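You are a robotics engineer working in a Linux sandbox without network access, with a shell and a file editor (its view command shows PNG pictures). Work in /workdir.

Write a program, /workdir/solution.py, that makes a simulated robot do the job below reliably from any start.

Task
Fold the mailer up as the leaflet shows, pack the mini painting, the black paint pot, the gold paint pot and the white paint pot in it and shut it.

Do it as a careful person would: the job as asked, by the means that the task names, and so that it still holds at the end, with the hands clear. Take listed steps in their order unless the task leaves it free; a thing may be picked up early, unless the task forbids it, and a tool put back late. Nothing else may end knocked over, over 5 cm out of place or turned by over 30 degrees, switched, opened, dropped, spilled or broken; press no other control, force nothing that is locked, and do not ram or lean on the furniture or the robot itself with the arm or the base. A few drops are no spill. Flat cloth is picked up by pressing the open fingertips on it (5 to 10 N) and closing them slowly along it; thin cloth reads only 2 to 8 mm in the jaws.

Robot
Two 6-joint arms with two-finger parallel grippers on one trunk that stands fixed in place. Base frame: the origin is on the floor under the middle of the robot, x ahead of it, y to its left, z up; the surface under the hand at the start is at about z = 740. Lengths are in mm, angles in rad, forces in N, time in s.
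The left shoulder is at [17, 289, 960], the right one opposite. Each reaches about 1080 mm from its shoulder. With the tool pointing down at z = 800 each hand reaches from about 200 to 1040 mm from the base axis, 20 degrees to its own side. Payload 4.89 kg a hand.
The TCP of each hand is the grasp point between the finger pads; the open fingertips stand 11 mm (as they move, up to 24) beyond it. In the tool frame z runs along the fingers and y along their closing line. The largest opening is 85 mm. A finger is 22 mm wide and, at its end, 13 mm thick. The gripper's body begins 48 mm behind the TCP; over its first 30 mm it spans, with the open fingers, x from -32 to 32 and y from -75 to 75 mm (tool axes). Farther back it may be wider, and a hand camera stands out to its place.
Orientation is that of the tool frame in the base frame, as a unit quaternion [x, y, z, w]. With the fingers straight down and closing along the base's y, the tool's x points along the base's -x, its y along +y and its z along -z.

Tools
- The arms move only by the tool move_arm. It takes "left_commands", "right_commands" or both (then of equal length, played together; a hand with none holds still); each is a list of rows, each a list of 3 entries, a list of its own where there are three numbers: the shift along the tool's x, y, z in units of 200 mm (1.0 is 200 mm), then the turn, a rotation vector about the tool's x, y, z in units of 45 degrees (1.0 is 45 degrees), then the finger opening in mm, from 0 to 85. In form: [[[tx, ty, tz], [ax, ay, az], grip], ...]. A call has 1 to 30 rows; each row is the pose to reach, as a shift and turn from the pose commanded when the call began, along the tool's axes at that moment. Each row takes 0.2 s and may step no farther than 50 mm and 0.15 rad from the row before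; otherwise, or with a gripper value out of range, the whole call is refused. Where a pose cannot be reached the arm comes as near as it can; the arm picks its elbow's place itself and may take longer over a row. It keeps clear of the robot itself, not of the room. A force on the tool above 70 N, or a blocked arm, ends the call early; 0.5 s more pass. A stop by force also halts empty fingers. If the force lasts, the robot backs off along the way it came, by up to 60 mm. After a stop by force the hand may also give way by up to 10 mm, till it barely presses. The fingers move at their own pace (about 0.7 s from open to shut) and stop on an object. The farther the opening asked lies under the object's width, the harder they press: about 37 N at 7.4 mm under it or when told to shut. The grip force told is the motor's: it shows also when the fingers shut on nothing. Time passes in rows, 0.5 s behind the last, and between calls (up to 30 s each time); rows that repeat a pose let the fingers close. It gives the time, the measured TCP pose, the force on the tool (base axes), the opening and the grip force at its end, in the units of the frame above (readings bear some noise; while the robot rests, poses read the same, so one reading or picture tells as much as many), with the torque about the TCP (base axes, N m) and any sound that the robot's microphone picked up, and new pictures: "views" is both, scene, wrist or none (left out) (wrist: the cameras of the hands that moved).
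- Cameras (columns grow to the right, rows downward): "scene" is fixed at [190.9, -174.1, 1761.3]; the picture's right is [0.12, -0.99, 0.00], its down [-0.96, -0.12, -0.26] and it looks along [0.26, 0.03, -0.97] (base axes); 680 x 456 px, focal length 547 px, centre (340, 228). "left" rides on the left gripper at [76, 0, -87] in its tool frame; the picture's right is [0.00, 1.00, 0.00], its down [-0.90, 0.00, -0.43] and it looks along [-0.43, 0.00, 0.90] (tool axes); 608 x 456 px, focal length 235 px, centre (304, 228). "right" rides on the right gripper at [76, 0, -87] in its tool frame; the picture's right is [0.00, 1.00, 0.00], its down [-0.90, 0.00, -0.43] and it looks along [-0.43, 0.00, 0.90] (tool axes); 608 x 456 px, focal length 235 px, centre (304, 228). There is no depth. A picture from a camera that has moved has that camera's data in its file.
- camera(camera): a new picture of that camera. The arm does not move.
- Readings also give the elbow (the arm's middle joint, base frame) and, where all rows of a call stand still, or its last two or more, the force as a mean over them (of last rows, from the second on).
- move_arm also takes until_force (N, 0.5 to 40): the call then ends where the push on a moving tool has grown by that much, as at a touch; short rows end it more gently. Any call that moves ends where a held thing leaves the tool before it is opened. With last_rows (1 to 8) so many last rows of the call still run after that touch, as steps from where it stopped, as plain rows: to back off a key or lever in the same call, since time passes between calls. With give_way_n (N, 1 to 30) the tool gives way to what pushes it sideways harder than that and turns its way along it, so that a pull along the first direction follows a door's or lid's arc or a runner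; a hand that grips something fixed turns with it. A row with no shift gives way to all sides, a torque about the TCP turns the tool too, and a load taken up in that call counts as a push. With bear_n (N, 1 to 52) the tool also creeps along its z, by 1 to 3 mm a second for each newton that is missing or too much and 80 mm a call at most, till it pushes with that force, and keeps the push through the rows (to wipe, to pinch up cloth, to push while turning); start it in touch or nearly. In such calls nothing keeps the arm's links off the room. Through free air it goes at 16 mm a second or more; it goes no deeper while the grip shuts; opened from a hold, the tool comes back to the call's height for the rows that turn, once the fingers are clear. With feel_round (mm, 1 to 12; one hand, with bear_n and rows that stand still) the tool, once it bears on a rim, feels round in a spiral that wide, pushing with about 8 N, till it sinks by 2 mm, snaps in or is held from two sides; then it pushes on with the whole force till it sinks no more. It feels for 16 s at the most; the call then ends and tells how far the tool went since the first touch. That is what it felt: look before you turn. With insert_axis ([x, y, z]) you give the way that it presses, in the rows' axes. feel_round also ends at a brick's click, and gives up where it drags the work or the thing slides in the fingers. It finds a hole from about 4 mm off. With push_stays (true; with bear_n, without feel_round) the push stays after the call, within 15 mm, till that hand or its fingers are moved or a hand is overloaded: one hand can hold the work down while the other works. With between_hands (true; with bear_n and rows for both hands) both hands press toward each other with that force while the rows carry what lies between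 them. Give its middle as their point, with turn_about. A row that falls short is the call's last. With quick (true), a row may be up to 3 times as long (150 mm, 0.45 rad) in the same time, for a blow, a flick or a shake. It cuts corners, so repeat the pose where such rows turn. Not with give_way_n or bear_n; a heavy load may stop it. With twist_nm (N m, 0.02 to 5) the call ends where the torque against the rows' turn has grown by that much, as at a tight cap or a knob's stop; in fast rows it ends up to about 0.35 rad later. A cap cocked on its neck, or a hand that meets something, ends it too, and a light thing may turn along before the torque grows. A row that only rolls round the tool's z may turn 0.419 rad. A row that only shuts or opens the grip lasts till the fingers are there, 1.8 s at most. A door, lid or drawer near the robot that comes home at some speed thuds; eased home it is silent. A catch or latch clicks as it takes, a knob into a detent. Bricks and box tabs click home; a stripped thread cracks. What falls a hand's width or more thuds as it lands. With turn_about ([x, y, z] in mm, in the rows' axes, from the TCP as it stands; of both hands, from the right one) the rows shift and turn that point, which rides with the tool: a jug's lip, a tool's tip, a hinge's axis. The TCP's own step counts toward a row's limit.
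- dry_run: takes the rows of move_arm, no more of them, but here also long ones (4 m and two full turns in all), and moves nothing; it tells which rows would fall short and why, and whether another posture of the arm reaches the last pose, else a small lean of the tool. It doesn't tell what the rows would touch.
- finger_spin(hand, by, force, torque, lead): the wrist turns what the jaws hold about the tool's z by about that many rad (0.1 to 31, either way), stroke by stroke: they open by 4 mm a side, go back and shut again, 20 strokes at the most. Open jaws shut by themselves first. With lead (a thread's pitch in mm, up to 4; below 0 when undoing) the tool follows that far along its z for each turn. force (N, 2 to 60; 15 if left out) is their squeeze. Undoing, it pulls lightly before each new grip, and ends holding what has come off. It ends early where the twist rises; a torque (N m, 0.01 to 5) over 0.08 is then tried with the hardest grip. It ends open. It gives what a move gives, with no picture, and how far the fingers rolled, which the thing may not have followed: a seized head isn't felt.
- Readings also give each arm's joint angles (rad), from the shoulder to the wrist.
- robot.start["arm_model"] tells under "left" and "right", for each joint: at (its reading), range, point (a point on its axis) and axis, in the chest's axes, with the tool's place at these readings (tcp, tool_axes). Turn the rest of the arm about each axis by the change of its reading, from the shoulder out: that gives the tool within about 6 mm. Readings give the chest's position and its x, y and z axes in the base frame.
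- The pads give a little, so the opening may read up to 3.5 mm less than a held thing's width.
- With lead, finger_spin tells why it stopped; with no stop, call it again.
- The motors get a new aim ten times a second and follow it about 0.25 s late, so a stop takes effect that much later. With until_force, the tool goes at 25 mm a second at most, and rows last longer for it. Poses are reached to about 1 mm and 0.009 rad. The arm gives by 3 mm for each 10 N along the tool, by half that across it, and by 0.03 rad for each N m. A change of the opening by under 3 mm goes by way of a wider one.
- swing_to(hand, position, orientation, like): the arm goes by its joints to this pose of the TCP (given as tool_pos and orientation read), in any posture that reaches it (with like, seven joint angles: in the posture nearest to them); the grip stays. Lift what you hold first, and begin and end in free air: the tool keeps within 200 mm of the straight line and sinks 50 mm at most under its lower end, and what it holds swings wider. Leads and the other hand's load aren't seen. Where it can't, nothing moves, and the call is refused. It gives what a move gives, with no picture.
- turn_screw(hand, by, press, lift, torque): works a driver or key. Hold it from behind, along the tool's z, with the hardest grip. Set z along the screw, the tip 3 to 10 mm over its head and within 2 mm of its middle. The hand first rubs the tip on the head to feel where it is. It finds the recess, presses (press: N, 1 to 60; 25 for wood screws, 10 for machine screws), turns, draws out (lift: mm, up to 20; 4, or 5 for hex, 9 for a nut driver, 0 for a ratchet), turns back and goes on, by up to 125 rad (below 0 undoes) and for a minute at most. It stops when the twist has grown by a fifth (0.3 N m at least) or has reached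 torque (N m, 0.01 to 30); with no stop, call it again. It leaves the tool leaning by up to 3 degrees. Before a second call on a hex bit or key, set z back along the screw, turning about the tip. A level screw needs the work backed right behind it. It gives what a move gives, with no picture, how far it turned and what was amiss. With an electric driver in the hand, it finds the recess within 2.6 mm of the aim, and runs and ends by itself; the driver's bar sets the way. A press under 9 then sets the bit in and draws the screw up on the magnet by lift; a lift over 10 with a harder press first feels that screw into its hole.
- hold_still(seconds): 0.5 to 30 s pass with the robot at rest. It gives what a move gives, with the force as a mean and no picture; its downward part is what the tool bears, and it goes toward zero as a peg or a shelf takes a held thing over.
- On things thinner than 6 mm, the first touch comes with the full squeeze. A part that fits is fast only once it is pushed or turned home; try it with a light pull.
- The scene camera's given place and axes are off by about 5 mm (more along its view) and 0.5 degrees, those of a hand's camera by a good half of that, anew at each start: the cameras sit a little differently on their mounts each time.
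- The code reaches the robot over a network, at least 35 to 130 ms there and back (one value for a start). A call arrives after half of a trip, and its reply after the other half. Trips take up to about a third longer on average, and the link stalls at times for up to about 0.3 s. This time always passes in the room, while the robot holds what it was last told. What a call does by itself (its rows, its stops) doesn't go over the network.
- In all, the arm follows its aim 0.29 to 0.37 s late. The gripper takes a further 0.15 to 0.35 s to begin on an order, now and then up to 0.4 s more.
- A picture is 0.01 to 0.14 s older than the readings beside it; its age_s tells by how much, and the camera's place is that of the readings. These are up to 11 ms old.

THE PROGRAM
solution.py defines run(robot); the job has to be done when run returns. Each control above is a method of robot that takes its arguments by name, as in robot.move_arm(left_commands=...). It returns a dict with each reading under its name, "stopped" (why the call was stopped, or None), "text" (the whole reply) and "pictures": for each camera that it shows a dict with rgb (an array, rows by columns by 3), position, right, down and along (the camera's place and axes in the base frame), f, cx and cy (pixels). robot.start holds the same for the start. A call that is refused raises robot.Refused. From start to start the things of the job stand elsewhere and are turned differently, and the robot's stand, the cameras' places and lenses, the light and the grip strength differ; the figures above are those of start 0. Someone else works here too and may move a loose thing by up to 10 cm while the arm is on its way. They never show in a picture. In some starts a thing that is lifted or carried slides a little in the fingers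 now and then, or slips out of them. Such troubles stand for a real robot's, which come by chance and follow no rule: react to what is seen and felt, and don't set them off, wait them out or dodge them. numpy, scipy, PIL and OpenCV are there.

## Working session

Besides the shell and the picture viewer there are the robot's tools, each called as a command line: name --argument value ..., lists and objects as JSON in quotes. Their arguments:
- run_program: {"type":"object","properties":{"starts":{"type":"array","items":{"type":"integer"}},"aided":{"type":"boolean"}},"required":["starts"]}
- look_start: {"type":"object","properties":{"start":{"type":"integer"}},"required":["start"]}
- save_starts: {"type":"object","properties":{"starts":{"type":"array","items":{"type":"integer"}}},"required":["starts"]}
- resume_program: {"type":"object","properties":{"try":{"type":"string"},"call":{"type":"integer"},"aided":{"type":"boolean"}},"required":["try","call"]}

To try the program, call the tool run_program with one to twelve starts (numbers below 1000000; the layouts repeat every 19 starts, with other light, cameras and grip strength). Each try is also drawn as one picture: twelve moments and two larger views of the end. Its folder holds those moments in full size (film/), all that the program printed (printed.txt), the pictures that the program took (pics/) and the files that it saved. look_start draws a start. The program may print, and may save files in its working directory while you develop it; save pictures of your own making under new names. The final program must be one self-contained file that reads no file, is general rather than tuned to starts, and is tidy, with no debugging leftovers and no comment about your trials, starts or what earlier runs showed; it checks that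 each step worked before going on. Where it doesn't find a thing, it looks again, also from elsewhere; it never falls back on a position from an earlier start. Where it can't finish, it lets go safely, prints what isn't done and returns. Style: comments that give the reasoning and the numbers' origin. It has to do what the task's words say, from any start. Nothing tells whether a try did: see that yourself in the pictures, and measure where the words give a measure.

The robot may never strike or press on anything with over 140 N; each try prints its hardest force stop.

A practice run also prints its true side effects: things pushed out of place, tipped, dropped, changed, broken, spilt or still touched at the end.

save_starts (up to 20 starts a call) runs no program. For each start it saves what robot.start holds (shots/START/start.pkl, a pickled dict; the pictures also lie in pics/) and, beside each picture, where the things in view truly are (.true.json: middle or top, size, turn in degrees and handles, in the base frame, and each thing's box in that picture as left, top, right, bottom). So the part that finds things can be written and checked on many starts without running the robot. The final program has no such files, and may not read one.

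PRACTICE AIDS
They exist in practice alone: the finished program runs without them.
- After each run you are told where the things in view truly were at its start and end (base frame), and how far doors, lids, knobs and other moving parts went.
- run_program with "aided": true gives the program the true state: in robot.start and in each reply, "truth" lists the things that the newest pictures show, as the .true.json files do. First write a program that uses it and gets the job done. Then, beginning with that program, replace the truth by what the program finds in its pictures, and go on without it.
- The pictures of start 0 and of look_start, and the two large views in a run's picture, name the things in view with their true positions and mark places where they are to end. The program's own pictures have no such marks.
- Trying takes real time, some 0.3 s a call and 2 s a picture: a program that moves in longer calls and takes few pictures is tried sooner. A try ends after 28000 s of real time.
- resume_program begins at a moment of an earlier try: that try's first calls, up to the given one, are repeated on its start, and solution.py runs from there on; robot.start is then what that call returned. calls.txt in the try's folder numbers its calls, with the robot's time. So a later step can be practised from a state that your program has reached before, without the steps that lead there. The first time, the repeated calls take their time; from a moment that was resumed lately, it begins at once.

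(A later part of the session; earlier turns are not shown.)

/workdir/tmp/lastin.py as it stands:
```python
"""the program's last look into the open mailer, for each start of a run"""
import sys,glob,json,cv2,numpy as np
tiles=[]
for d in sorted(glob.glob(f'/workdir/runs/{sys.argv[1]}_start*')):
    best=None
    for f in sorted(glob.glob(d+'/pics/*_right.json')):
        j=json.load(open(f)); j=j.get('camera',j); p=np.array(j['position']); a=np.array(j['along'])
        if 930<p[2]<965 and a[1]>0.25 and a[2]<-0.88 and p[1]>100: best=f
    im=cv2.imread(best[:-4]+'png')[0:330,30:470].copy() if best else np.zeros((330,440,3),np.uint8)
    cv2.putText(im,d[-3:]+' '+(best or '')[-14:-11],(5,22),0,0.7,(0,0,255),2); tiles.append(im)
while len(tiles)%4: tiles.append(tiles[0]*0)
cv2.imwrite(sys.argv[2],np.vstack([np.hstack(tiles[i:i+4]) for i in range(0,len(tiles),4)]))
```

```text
truly, at the start (base frame, mm): mailer middle [538.0, 280.0, 741.0], turned -94.0 degrees; mini painting middle [596.0, -216.0, 754.0], turned -137.0 degrees; mailer inside top [542.0, 280.0, 743.0], turned -94.0 degrees; black paint pot middle [633.0, -110.0, 758.0], turned -149.0 degrees; gold paint pot middle [682.0, -171.0, 758.0], turned -140.0 degrees; white paint pot middle [731.0, -232.0, 758.0], turned -131.0 degrees; mailer left back ear middle [622.0, 385.0, 741.0], turned to 0.0 degrees (shut 90.0, open 0.0); mailer left lid wing middle [701.0, 369.0, 741.0], turned to 0.0 degrees (shut 90.0, open 0.0); mailer back wall middle [617.0, 275.0, 741.0], turned to -0.0 degrees (shut 90.0, open 0.0); mailer lid middle [694.0, 270.0, 741.0], turned to -0.0 degrees (shut 90.0, open 0.0); mailer left outer wall middle [545.0, 398.0, 741.0], turned to -0.0 degrees (shut 90.0, open 0.0); mailer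 left wall top middle [547.0, 429.0, 741.0], turned to -0.0 degrees (shut 90.0, open 0.0); mailer left inner wall middle [549.0, 459.0, 741.0], turned to 0.0 degrees (shut 90.0, open 0.0); mailer tuck flap middle [767.0, 266.0, 741.0], turned to -0.0 degrees (shut 90.0, open 0.0); mailer left front ear middle [467.0, 395.0, 741.0], turned to -0.0 degrees (shut 90.0, open 0.0); mailer right lid wing middle [688.0, 171.0, 741.0], turned to 0.0 degrees (shut 90.0, open 0.0)
truly, at the end (base frame, mm): mailer left wall top middle [558.0, 428.0, 797.0], turned to 85.5 degrees (shut 90.0, open 0.0); mailer right wall top middle [560.0, 252.0, 797.0], turned to 83.7 degrees (shut 90.0, open 0.0); mailer left lid wing middle [559.0, 419.0, 774.0], turned to 91.8 degrees (shut 90.0, open 0.0); mailer right lid wing middle [560.0, 261.0, 774.0], turned to 92.3 degrees (shut 90.0, open 0.0); mailer left outer wall middle [558.0, 431.0, 769.0], turned to 89.5 degrees (shut 90.0, open 0.0); mailer left inner wall middle [558.0, 424.0, 770.0], turned to 93.7 degrees (shut 90.0, open 0.0); mailer right outer wall middle [560.0, 249.0, 769.0], turned to 89.5 degrees (shut 90.0, open 0.0); mailer right inner wall middle [560.0, 256.0, 771.0], turned to 95.5 degrees (shut 90.0, open 0.0); mailer lid middle [559.0, 340.0, 794.0], turned to 91.4 degrees (shut 90.0, open 0.0); mailer front wall middle [507.0, 339.0, 769.0], turned to 89.2 degrees (shut 90.0, open 0.0); mailer tuck flap middle [510.0, 339.0, 768.0], turned to 88.1 degrees (shut 90.0, open 0.0); mailer back wall middle [610.0, 340.0, 769.0], turned to 91.3 degrees (shut 90.0, open 0.0)
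truly, parts that move: mailer left back ear turns from 90 (shut) to 0 (open) degrees: 0 at the start, -30.1 to 164.3 on the way, 89.5 at the end; mailer left lid wing turns from 90 (shut) to 0 (open) degrees: 0 at the start, 0 to 156.1 on the way, 91.8 at the end; mailer back wall turns from 90 (shut) to 0 (open) degrees: -0 at the start, -0.1 to 148.8 on the way, 91.3 at the end; mailer lid turns from 90 (shut) to 0 (open) degrees: -0 at the start, -2.6 to 91.4 on the way, 91.4 at the end; mailer left outer wall turns from 90 (shut) to 0 (open) degrees: -0 at the start, -0.3 to 90.7 on the way, 89.5 at the end; mailer left wall top turns from 90 (shut) to 0 (open) degrees: -0 at the start, -0 to 95.7 on the way, 85.5 at the end; mailer left inner wall turns from 90 (shut) to 0 (open) degrees: 0 at the start, 0 to 109.9 on the way, 93.7 at the end; mailer tuck flap turns from 90 (shut) to 0 (open) degrees: -0 at the start, -0 to 116.3 on the way, 88.1 at the end
The mailer is folded, packed and shut.

start 196: the program ran to its end; ended at 803 s after 398 calls; force stops 0; side effects: none; picture: runs/073_start196/film.png
truly, at the start (base frame, mm): mailer middle [423.0, 220.0, 741.0], turned -60.0 degrees; mini painting middle [389.0, -158.0, 754.0], turned -162.0 degrees; mailer inside top [426.0, 222.0, 743.0], turned -60.0 degrees; black paint pot middle [468.0, -77.0, 758.0], turned -174.0 degrees; gold paint pot middle [486.0, -153.0, 758.0], turned -165.0 degrees; white paint pot middle [504.0, -229.0, 758.0], turned -156.0 degrees; mailer tuck flap middle [622.0, 335.0, 741.0], turned to -0.0 degrees (shut 90.0, open 0.0); mailer lid middle [558.0, 298.0, 741.0], turned to -0.0 degrees (shut 90.0, open 0.0); mailer right lid wing middle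 [608.0, 212.0, 741.0], turned to 0.0 degrees (shut 90.0, open 0.0); mailer left lid wing middle [509.0, 385.0, 741.0], turned to 0.0 degrees (shut 90.0, open 0.0); mailer leaflet middle [753.0, -77.0, 873.0], turned -84.0 degrees; mailer back wall middle [491.0, 260.0, 741.0], turned to -0.0 degrees (shut 90.0, open 0.0); mailer right back ear middle [545.0, 164.0, 741.0], turned to 0.0 degrees (shut 90.0, open 0.0); mailer left back ear middle [435.0, 354.0, 741.0], turned to 0.0 degrees (shut 90.0, open 0.0); mailer right outer wall middle [482.0, 117.0, 741.0], turned to -0.0 degrees (shut 90.0, open 0.0); mailer right wall top middle [497.0, 91.0, 741.0], turned to -0.0 degrees (shut 90.0, open 0.0)
truly, at the end (base frame, mm): mailer left wall top middle [500.0, 427.0, 796.0], turned to 91.4 degrees (shut 90.0, open 0.0); mailer right wall top middle [503.0, 251.0, 797.0], turned to 89.0 degrees (shut 90.0, open 0.0); mailer left lid wing middle [503.0, 418.0, 774.0], turned to 91.8 degrees (shut 90.0, open 0.0); mailer right lid wing middle [505.0, 260.0, 774.0], turned to 92.8 degrees (shut 90.0, open 0.0); mailer left outer wall middle [500.0, 430.0, 769.0], turned to 89.5 degrees (shut 90.0, open 0.0); mailer right outer wall middle [503.0, 248.0, 769.0], turned to 89.5 degrees (shut 90.0, open 0.0); mailer left inner wall middle [501.0, 423.0, 770.0], turned to 87.8 degrees (shut 90.0, open 0.0); mailer right inner wall middle [503.0, 255.0, 770.0], turned to 90.2 degrees (shut 90.0, open 0.0); mailer lid middle [504.0, 339.0, 794.0], turned to 93.4 degrees (shut 90.0, open 0.0); mailer front wall middle [451.0, 338.0, 769.0], turned to 91.4 degrees (shut 90.0, open 0.0); mailer tuck flap middle [454.0, 338.0, 768.0], turned to 85.9 degrees (shut 90.0,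 open 0.0); mailer back wall middle [553.0, 340.0, 769.0], turned to 89.2 degrees (shut 90.0, open 0.0); mailer leaflet middle [753.0, -77.0, 873.0], turned -84.0 degrees; small goods board middle [438.0, -167.0, 743.0], turned -166.0 degrees
truly, parts that move: mailer tuck flap turns from 90 (shut) to 0 (open) degrees: -0 at the start, -0 to 116.4 on the way, 85.9 at the end; mailer lid turns from 90 (shut) to 0 (open) degrees: -0 at the start, -2.4 to 93.4 on the way, 93.4 at the end; mailer right lid wing turns from 90 (shut) to 0 (open) degrees: 0 at the start, 0 to 157.9 on the way, 92.8 at the end; mailer left lid wing turns from 90 (shut) to 0 (open) degrees: 0 at the start, 0 to 156.2 on the way, 91.8 at the end; mailer back wall turns from 90 (shut) to 0 (open) degrees: -0 at the start, -0 to 148.5 on the way, 89.2 at the end; mailer right back ear turns from 90 (shut) to 0 (open) degrees: 0 at the start, -12.7 to 163.9 on the way, 89.4 at the end; mailer left back ear turns from 90 (shut) to 0 (open) degrees: 0 at the start, -29 to 163.5 on the way, 89.4 at the end; mailer right outer wall turns from 90 (shut) to 0 (open) degrees: -0 at the start, -0 to 90.8 on the way, 89.5 at the end
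The mailer is folded, packed and shut.

start 197: the program ran to its end; ended at 816 s after 396 calls; force stops 0; side effects: none; picture: runs/073_start197/film.png
truly, at the start (base frame, mm): mailer middle [456.0, 247.0, 741.0], turned -58.0 degrees; mini painting middle [533.0, -238.0, 754.0], turned -27.0 degrees; mailer inside top [459.0, 249.0, 743.0], turned -58.0 degrees; black paint pot middle [421.0, -242.0, 758.0], turned -39.0 degrees; gold paint pot middle [461.0, -175.0, 758.0], turned -30.0 degrees; white paint pot middle [501.0, -107.0, 758.0], turned -21.0 degrees; small goods board middle [505.0, -198.0, 743.0], turned -31.0 degrees; mailer right lid wing middle [642.0, 247.0, 741.0], turned to 0.0 degrees (shut 90.0, open 0.0); mailer right back ear middle [580.0, 196.0, 741.0], turned to 0.0 degrees (shut 90.0, open 0.0); mailer lid middle [588.0, 331.0, 741.0], turned to -0.0 degrees (shut 90.0, open 0.0); mailer back wall middle [523.0, 289.0, 741.0], turned to -0.0 degrees (shut 90.0, open 0.0); mailer tuck flap middle [650.0, 370.0, 741.0], turned to -0.0 degrees (shut 90.0, open 0.0); mailer leaflet middle [780.0, -97.0, 873.0], turned -92.0 degrees; mailer right outer wall middle [519.0, 147.0, 741.0], turned to -0.0 degrees (shut 90.0, open 0.0); mailer right wall top middle [536.0, 121.0, 741.0], turned to -0.0 degrees (shut 90.0, open 0.0); mailer left lid wing middle [535.0, 415.0, 741.0], turned to 0.0 degrees (shut 90.0, open 0.0)
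truly, at the end (base frame, mm): mailer right wall top middle [507.0, 256.0, 797.0], turned to 85.4 degrees (shut 90.0, open 0.0); mailer left wall top middle [502.0, 431.0, 797.0], turned to 86.5 degrees (shut 90.0, open 0.0); mailer right lid wing middle [509.0, 265.0, 774.0], turned to 92.9 degrees (shut 90.0, open 0.0); mailer left lid wing middle [505.0, 422.0, 774.0], turned to 91.5 degrees (shut 90.0, open 0.0); mailer right outer wall middle [507.0, 252.0, 769.0], turned to 89.5 degrees (shut 90.0, open 0.0); mailer right inner wall middle [507.0, 259.0, 770.0], turned to 93.8 degrees (shut 90.0, open 0.0); mailer left outer wall middle [502.0, 434.0, 769.0], turned to 89.5 degrees (shut 90.0, open 0.0); mailer left inner wall middle [502.0, 427.0, 770.0], turned to 92.7 degrees (shut 90.0, open 0.0); mailer lid middle [507.0, 343.0, 794.0], turned to 93.5 degrees (shut 90.0, open 0.0); mailer front wall middle [454.0, 342.0, 769.0], turned to 91.4 degrees (shut 90.0, open 0.0); mailer tuck flap middle [457.0, 342.0, 768.0], turned to 85.9 degrees (shut 90.0, open 0.0); mailer back wall middle [556.0, 345.0, 769.0], turned to 89.2 degrees (shut 90.0, open 0.0)
truly, parts that move: mailer right lid wing turns from 90 (shut) to 0 (open) degrees: 0 at the start, 0 to 157.9 on the way, 92.9 at the end; mailer right back ear turns from 90 (shut) to 0 (open) degrees: 0 at the start, -12.1 to 165.9 on the way, 89.4 at the end; mailer lid turns from 90 (shut) to 0 (open) degrees: -0 at the start, -2.9 to 93.5 on the way, 93.5 at the end; mailer back wall turns from 90 (shut) to 0 (open) degrees: -0 at the start, -0 to 148.2 on the way, 89.2 at the end; mailer tuck flap turns from 90 (shut) to 0 (open) degrees: -0 at the start, -0 to 116.7 on the way, 85.9 at the end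; mailer right outer wall turns from 90 (shut) to 0 (open) degrees: -0 at the start, -0 to 90.8 on the way, 89.5 at the end; mailer right wall top turns from 90 (shut) to 0 (open) degrees: -0 at the start, -0 to 96.5 on the way, 85.4 at the end; mailer left lid wing turns from 90 (shut) to 0 (open) degrees: 0 at the start, 0 to 155.6 on the way, 91.5 at the end
The mailer is folded, packed and shut.

start 198: the program ran to its end; ended at 810 s after 394 calls; force stops 0; side effects: none; picture: runs/073_start198/film.png
truly, at the start (base frame, mm): mailer middle [447.0, 303.0, 741.0], turned -114.0 degrees; mini painting middle [492.0, -113.0, 754.0], turned -102.0 degrees; mailer inside top [450.0, 302.0, 743.0], turned -114.0 degrees; black paint pot middle [460.0, -5.0, 758.0], turned -114.0 degrees; gold paint pot middle [535.0, -26.0, 758.0], turned -105.0 degrees; white paint pot middle [610.0, -47.0, 758.0], turned -96.0 degrees; small goods board middle [523.0, -75.0, 743.0], turned -106.0 degrees; mailer left lid wing middle [631.0, 331.0, 741.0], turned to 0.0 degrees (shut 90.0, open 0.0); mailer left back ear middle [562.0, 372.0, 741.0], turned to 0.0 degrees (shut 90.0, open 0.0); mailer leaflet middle [795.0, -105.0, 873.0], turned -90.0 degrees; mailer left inner wall middle [519.0, 467.0, 741.0], turned to -0.0 degrees (shut 90.0, open 0.0); mailer left wall top middle [507.0, 440.0, 741.0], turned to -0.0 degrees (shut 90.0, open 0.0); mailer left outer wall middle [495.0, 412.0, 741.0], turned to -0.0 degrees (shut 90.0, open 0.0); mailer lid middle [590.0, 240.0, 741.0], turned to -0.0 degrees (shut 90.0, open 0.0); mailer right lid wing middle [550.0, 149.0, 741.0], turned to 0.0 degrees (shut 90.0, open 0.0); mailer tuck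 flap middle [657.0, 210.0, 741.0], turned to -0.0 degrees (shut 90.0, open 0.0)
truly, at the end (base frame, mm): mailer left wall top middle [509.0, 435.0, 797.0], turned to 86.7 degrees (shut 90.0, open 0.0); mailer right wall top middle [513.0, 259.0, 797.0], turned to 84.2 degrees (shut 90.0, open 0.0); mailer left lid wing middle [512.0, 426.0, 774.0], turned to 91.5 degrees (shut 90.0, open 0.0); mailer right lid wing middle [515.0, 268.0, 774.0], turned to 92.6 degrees (shut 90.0, open 0.0); mailer left outer wall middle [509.0, 438.0, 769.0], turned to 89.5 degrees (shut 90.0, open 0.0); mailer left inner wall middle [509.0, 431.0, 770.0], turned to 92.6 degrees (shut 90.0, open 0.0); mailer right outer wall middle [513.0, 256.0, 769.0], turned to 89.5 degrees (shut 90.0, open 0.0); mailer right inner wall middle [513.0, 263.0, 771.0], turned to 95.1 degrees (shut 90.0, open 0.0); mailer lid middle [513.0, 347.0, 794.0], turned to 93.4 degrees (shut 90.0, open 0.0); mailer front wall middle [460.0, 346.0, 769.0], turned to 91.4 degrees (shut 90.0, open 0.0); mailer tuck flap middle [463.0, 346.0, 768.0], turned to 85.9 degrees (shut 90.0, open 0.0); mailer back wall middle [563.0, 348.0, 769.0], turned to 89.2 degrees (shut 90.0, open 0.0); small goods board middle [523.0, -75.0, 743.0], turned -106.0 degrees
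truly, parts that move: mailer left lid wing turns from 90 (shut) to 0 (open) degrees: 0 at the start, 0 to 155.7 on the way, 91.5 at the end; mailer left back ear turns from 90 (shut) to 0 (open) degrees: 0 at the start, -27.8 to 164.4 on the way, 89.5 at the end; mailer left inner wall turns from 90 (shut) to 0 (open) degrees: -0 at the start, -0 to 102.2 on the way, 92.6 at the end; mailer left wall top turns from 90 (shut) to 0 (open) degrees: -0 at the start, -0 to 96.4 on the way, 86.7 at the end; mailer left outer wall turns from 90 (shut) to 0 (open) degrees: -0 at the start, -0.2 to 90.8 on the way, 89.5 at the end; mailer lid turns from 90 (shut) to 0 (open) degrees: -0 at the start, -1.2 to 93.4 on the way, 93.4 at the end; mailer right lid wing turns from 90 (shut) to 0 (open) degrees: 0 at the start, 0 to 157.5 on the way, 92.6 at the end; mailer tuck flap turns from 90 (shut) to 0 (open) degrees: -0 at the start, -0 to 128 on the way, 85.9 at the end
The mailer is folded, packed and shut.

start 199: the program ran to its end; ended at 803 s after 399 calls; force stops 0; side effects: none; picture: runs/073_start199/film.png
truly, at the start (base frame, mm): mailer middle [458.0, 197.0, 741.0], turned -91.0 degrees; mini painting middle [491.0, -204.0, 754.0], turned -130.0 degrees; mailer inside top [462.0, 197.0, 743.0], turned -91.0 degrees; black paint pot middle [514.0, -94.0, 758.0], turned -142.0 degrees; gold paint pot middle [570.0, -148.0, 758.0], turned -133.0 degrees; white paint pot middle [626.0, -202.0, 758.0], turned -124.0 degrees; small goods board middle [537.0, -186.0, 743.0], turned -134.0 degrees; mailer left back ear middle [537.0, 306.0, 741.0], turned to 0.0 degrees (shut 90.0, open 0.0); mailer back wall middle [537.0, 196.0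, 741.0], turned to -0.0 degrees (shut 90.0, open 0.0); mailer left lid wing middle [616.0, 295.0, 741.0], turned to 0.0 degrees (shut 90.0, open 0.0); mailer lid middle [614.0, 195.0, 741.0], turned to -0.0 degrees (shut 90.0, open 0.0); mailer left outer wall middle [459.0, 316.0, 741.0], turned to -0.0 degrees (shut 90.0, open 0.0); mailer left wall top middle [460.0, 347.0, 741.0], turned to -0.0 degrees (shut 90.0, open 0.0); mailer left inner wall middle [460.0, 377.0, 741.0], turned to -0.0 degrees (shut 90.0, open 0.0); mailer tuck flap middle [688.0, 194.0, 741.0], turned to -0.0 degrees (shut 90.0, open 0.0); mailer left front ear middle [382.0, 308.0, 741.0], turned to -0.0 degrees (shut 90.0, open 0.0)
truly, at the end (base frame, mm): mailer left wall top middle [515.0, 421.0, 797.0], turned to 85.5 degrees (shut 90.0, open 0.0); mailer right wall top middle [511.0, 246.0, 797.0], turned to 88.5 degrees (shut 90.0, open 0.0); mailer left lid wing middle [517.0, 412.0, 774.0], turned to 92.6 degrees (shut 90.0, open 0.0); mailer right lid wing middle [514.0, 254.0, 774.0], turned to 91.3 degrees (shut 90.0, open 0.0); mailer left outer wall middle [515.0, 424.0, 769.0], turned to 89.5 degrees (shut 90.0, open 0.0); mailer right outer wall middle [511.0, 242.0, 769.0], turned to 89.5 degrees (shut 90.0, open 0.0); mailer left inner wall middle [514.0, 417.0, 770.0], turned to 93.7 degrees (shut 90.0, open 0.0); mailer right inner wall middle [511.0, 249.0, 770.0], turned to 90.8 degrees (shut 90.0, open 0.0); mailer lid middle [515.0, 333.0, 794.0], turned to 93.4 degrees (shut 90.0, open 0.0); mailer front wall middle [462.0, 334.0, 769.0], turned to 91.4 degrees (shut 90.0, open 0.0); mailer tuck flap middle [465.0, 334.0, 768.0], turned to 85.9 degrees (shut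 90.0, open 0.0); mailer back wall middle [565.0, 332.0, 769.0], turned to 89.2 degrees (shut 90.0, open 0.0); small goods board middle [537.0, -186.0, 743.0], turned -134.0 degrees
truly, parts that move: mailer left back ear turns from 90 (shut) to 0 (open) degrees: 0 at the start, -27.8 to 162.9 on the way, 89.4 at the end; mailer back wall turns from 90 (shut) to 0 (open) degrees: -0 at the start, -0 to 148.1 on the way, 89.2 at the end; mailer left lid wing turns from 90 (shut) to 0 (open) degrees: 0 at the start, 0 to 158.1 on the way, 92.6 at the end; mailer lid turns from 90 (shut) to 0 (open) degrees: -0 at the start, -0 to 93.5 on the way, 93.4 at the end; mailer left outer wall turns from 90 (shut) to 0 (open) degrees: -0 at the start, -0.2 to 90.7 on the way, 89.5 at the end; mailer left wall top turns from 90 (shut) to 0 (open) degrees: -0 at the start, -0 to 97.8 on the way, 85.5 at the end; mailer left inner wall turns from 90 (shut) to 0 (open) degrees: -0 at the start, -0 to 101.7 on the way, 93.7 at the end; mailer tuck flap turns from 90 (shut) to 0 (open) degrees: -0 at the start, -0 to 118.6 on the way, 85.9 at the end
The mailer is folded, packed and shut.

start 200: the program ran to its end; ended at 838 s after 399 calls; force stops 0; side effects: none; picture: runs/073_start200/film.png
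truly, at the start (base frame, mm): mailer middle [461.0, 171.0, 741.0], turned -112.0 degrees; mini painting middle [588.0, -153.0, 754.0], turned 88.0 degrees; mailer inside top [464.0, 169.0, 743.0], turned -112.0 degrees; black paint pot middle [638.0, -254.0, 758.0], turned 76.0 degrees; gold paint pot middle [561.0, -246.0, 758.0], turned 85.0 degrees; white paint pot middle [483.0, -238.0, 758.0], turned 94.0 degrees; mailer left back ear middle [573.0, 244.0, 741.0], turned to 0.0 degrees (shut 90.0, open 0.0); mailer left outer wall middle [505.0, 281.0, 741.0], turned to -0.0 degrees (shut 90.0, open 0.0); mailer back wall middle [534.0, 142.0, 741.0], turned to -0.0 degrees (shut 90.0, open 0.0); mailer left lid wing middle [643.0, 205.0, 741.0], turned to 0.0 degrees (shut 90.0, open 0.0); mailer left wall top middle [516.0, 310.0, 741.0], turned to -0.0 degrees (shut 90.0, open 0.0); mailer left inner wall middle [527.0, 337.0, 741.0], turned to -0.0 degrees (shut 90.0, open 0.0); mailer lid middle [606.0, 113.0, 741.0], turned to -0.0 degrees (shut 90.0, open 0.0); mailer left front ear middle [429.0, 302.0, 741.0], turned to -0.0 degrees (shut 90.0, open 0.0); mailer front wall middle [388.0, 200.0, 741.0], turned to 0.0 degrees (shut 90.0, open 0.0); mailer tuck flap middle [674.0, 86.0, 741.0], turned to -0.0 degrees (shut 90.0, open 0.0)
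truly, at the end (base frame, mm): mailer left wall top middle [512.0, 425.0, 797.0], turned to 80.8 degrees (shut 90.0, open 0.0); mailer right wall top middle [508.0, 249.0, 797.0], turned to 79.8 degrees (shut 90.0, open 0.0); mailer left lid wing middle [515.0, 416.0, 774.0], turned to 92.1 degrees (shut 90.0, open 0.0); mailer right lid wing middle [511.0, 258.0, 774.0], turned to 91.8 degrees (shut 90.0, open 0.0); mailer left outer wall middle [512.0, 428.0, 769.0], turned to 89.6 degrees (shut 90.0, open 0.0); mailer left inner wall middle [512.0, 421.0, 771.0], turned to 98.4 degrees (shut 90.0, open 0.0); mailer right outer wall middle [508.0, 246.0, 769.0], turned to 89.6 degrees (shut 90.0, open 0.0); mailer right inner wall middle [508.0, 253.0, 771.0], turned to 99.4 degrees (shut 90.0, open 0.0); mailer lid middle [512.0, 337.0, 794.0], turned to 93.4 degrees (shut 90.0, open 0.0); mailer front wall middle [459.0, 338.0, 769.0], turned to 91.4 degrees (shut 90.0, open 0.0); mailer back wall middle [562.0, 336.0, 769.0], turned to 89.2 degrees (shut 90.0, open 0.0)
truly, parts that move: mailer left back ear turns from 90 (shut) to 0 (open) degrees: 0 at the start, -28.1 to 166.5 on the way, 89.4 at the end; mailer left outer wall turns from 90 (shut) to 0 (open) degrees: -0 at the start, -0.2 to 90.7 on the way, 89.6 at the end; mailer back wall turns from 90 (shut) to 0 (open) degrees: -0 at the start, -0.1 to 148.3 on the way, 89.2 at the end; mailer left lid wing turns from 90 (shut) to 0 (open) degrees: 0 at the start, 0 to 156.6 on the way, 92.1 at the end; mailer left wall top turns from 90 (shut) to 0 (open) degrees: -0 at the start, -0 to 96.2 on the way, 80.8 at the end; mailer left inner wall turns from 90 (shut) to 0 (open) degrees: -0 at the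 start, -0 to 106.3 on the way, 98.4 at the end; mailer lid turns from 90 (shut) to 0 (open) degrees: -0 at the start, -0 to 93.4 on the way, 93.4 at the end; mailer left front ear turns from 90 (shut) to 0 (open) degrees: -0 at the start, -13.9 to 163.4 on the way, 89.5 at the end
The mailer is folded, packed and shut.
```

```bash
cd /workdir && python3 tmp/lastin.py 073 tmp/in.png; cat src/*.py | diff - solution.py && echo same; wc -l solution.py
```

```text
same
1700 solution.py
```

View /workdir/tmp/in.png

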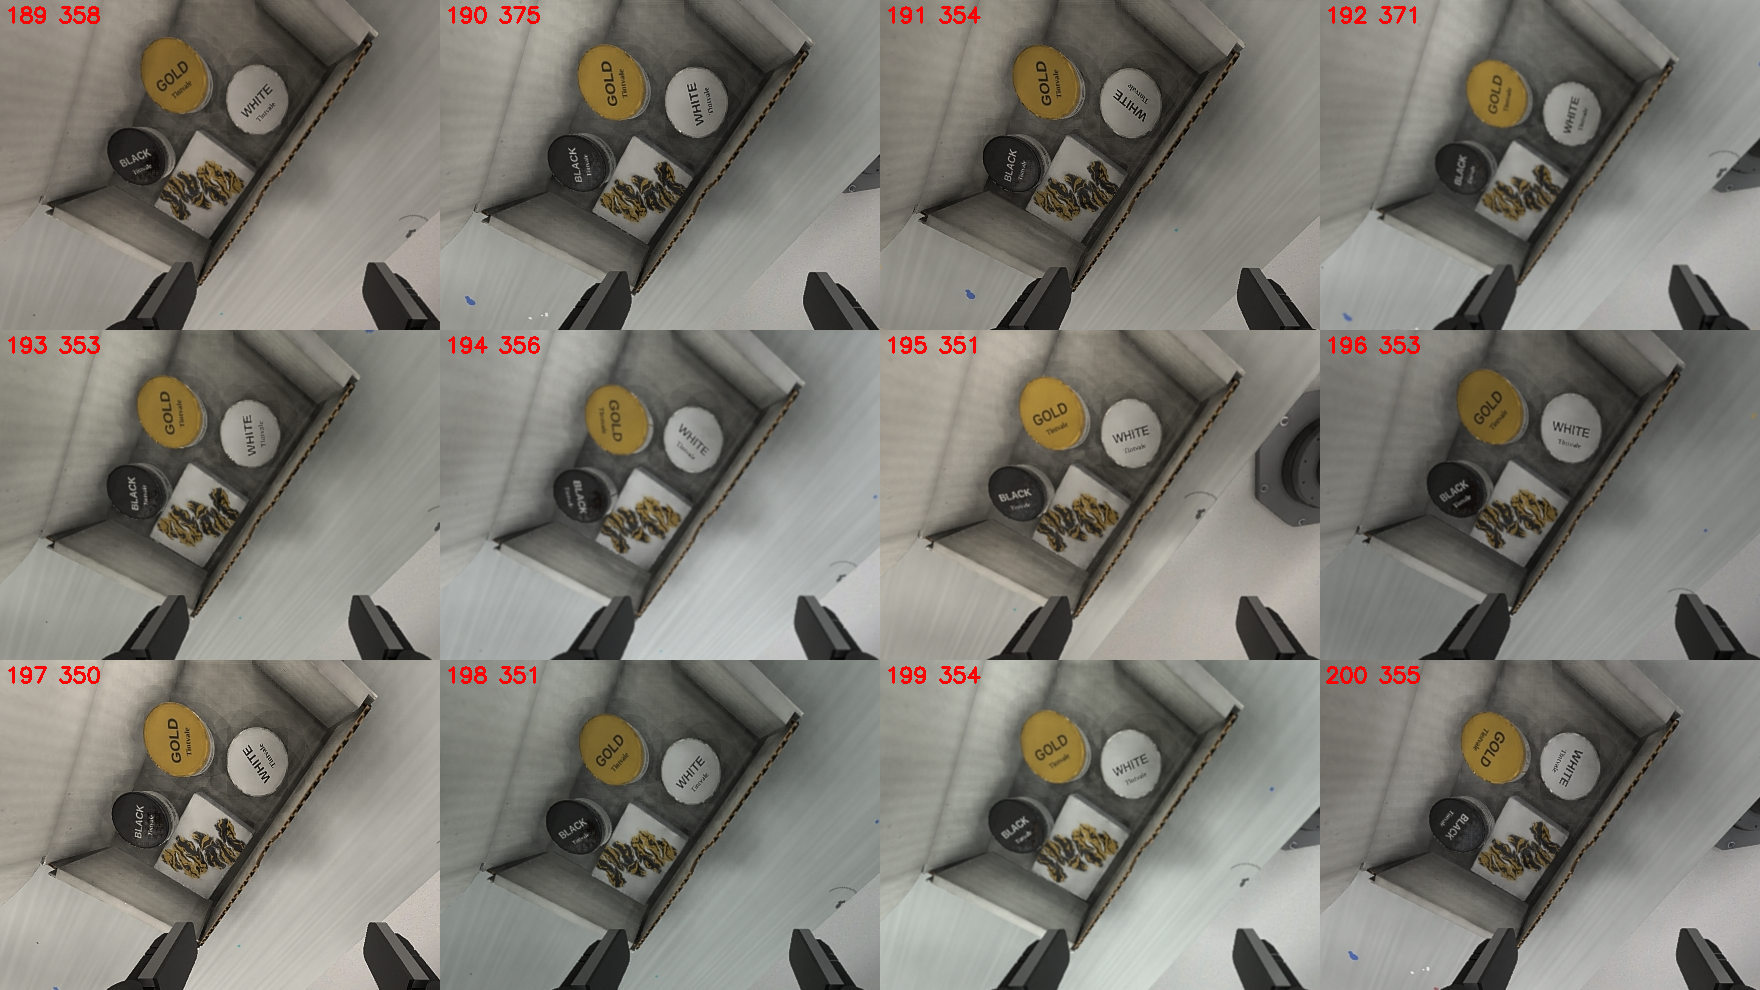

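```bash
cd /workdir && python3 -m py_compile solution.py && echo compiled; grep -nE "open\(|imread|np\.load|pickle|truth|imwrite" solution.py; sed -n 1,45p solution.py; sed -n '/^def run/,$p' solution.py
```

```text
compiled
"""Folds a mailer as its leaflet shows, packs a mini painting and three paint pots in it, and shuts it.

The leaflet's order: front and back walls up, their ears in, side walls up, inner walls rolled over until their tabs
lock, wings and tuck flap folded, lid shut. The goods go in once the tray is locked. One hand holds the mailer while the
other folds. After each step a model of the hinged card is fitted to the hand cameras' pictures, which tells where the
mailer is and whether the crease has stayed; a step that has not worked is done again.

Units are mm, degrees and N. The mailer's frame has its origin on the table under the middle of the floor, with x to the
mailer's right and y toward the lid. A heading is a level direction, in degrees from the x axis.
"""
import re
from collections import namedtuple
from contextlib import suppress
from functools import partial
from itertools import product
from operator import itemgetter

import cv2
import numpy as np
from scipy.spatial.distance import cdist
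from scipy.spatial.transform import Rotation

# ----------------------------------------------------------------------------------------------------------------------
# Poses and the arms

HANDS = ("left", "right")
UP = np.array([0.0, 0.0, 1.0])
# Fingers straight down, camera on the +x side.
UPRIGHT = np.diag([1.0, -1.0, -1.0])
# A finger is 22 wide; its pad, which reaches farthest, is 8 thick.
PAD_HALF_WIDTH = 11.0
PAD_THICKNESS = 8.0
# Where each arm's upright first axis meets the height of its second one, from the robot's arm model.
ARM_BASES = {"left": np.array([60.0, 420.0, 960.0]), "right": np.array([60.0, -420.0, 960.0])}


class Trouble(Exception):
    """A step did not work and cannot be mended."""


def cos(deg):
    return np.cos(np.radians(deg))


def sin(deg):
def run(robot):
    job = Shutting(robot)
    stages = [("find the mailer", job.survey), ("measure it", job.calibrate), ("fold its tray", job.fold_tray),
              ("pack the goods", job.pack_all), ("shut it", job.close)]
    for index, (_, stage) in enumerate(stages):
        try:
            stage()
        except (Trouble, robot.Refused) as trouble:
            job.withdraw()
            print(f"Not done: {', '.join(name for name, _ in stages[index:])} ({trouble}).")
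            return
    if job.unseen:
        print(f"The mailer is folded and shut. Not confirmed to be in it: {', '.join(sorted(job.unseen))}.")
    else:
        print("The mailer is folded, packed and shut.")
```

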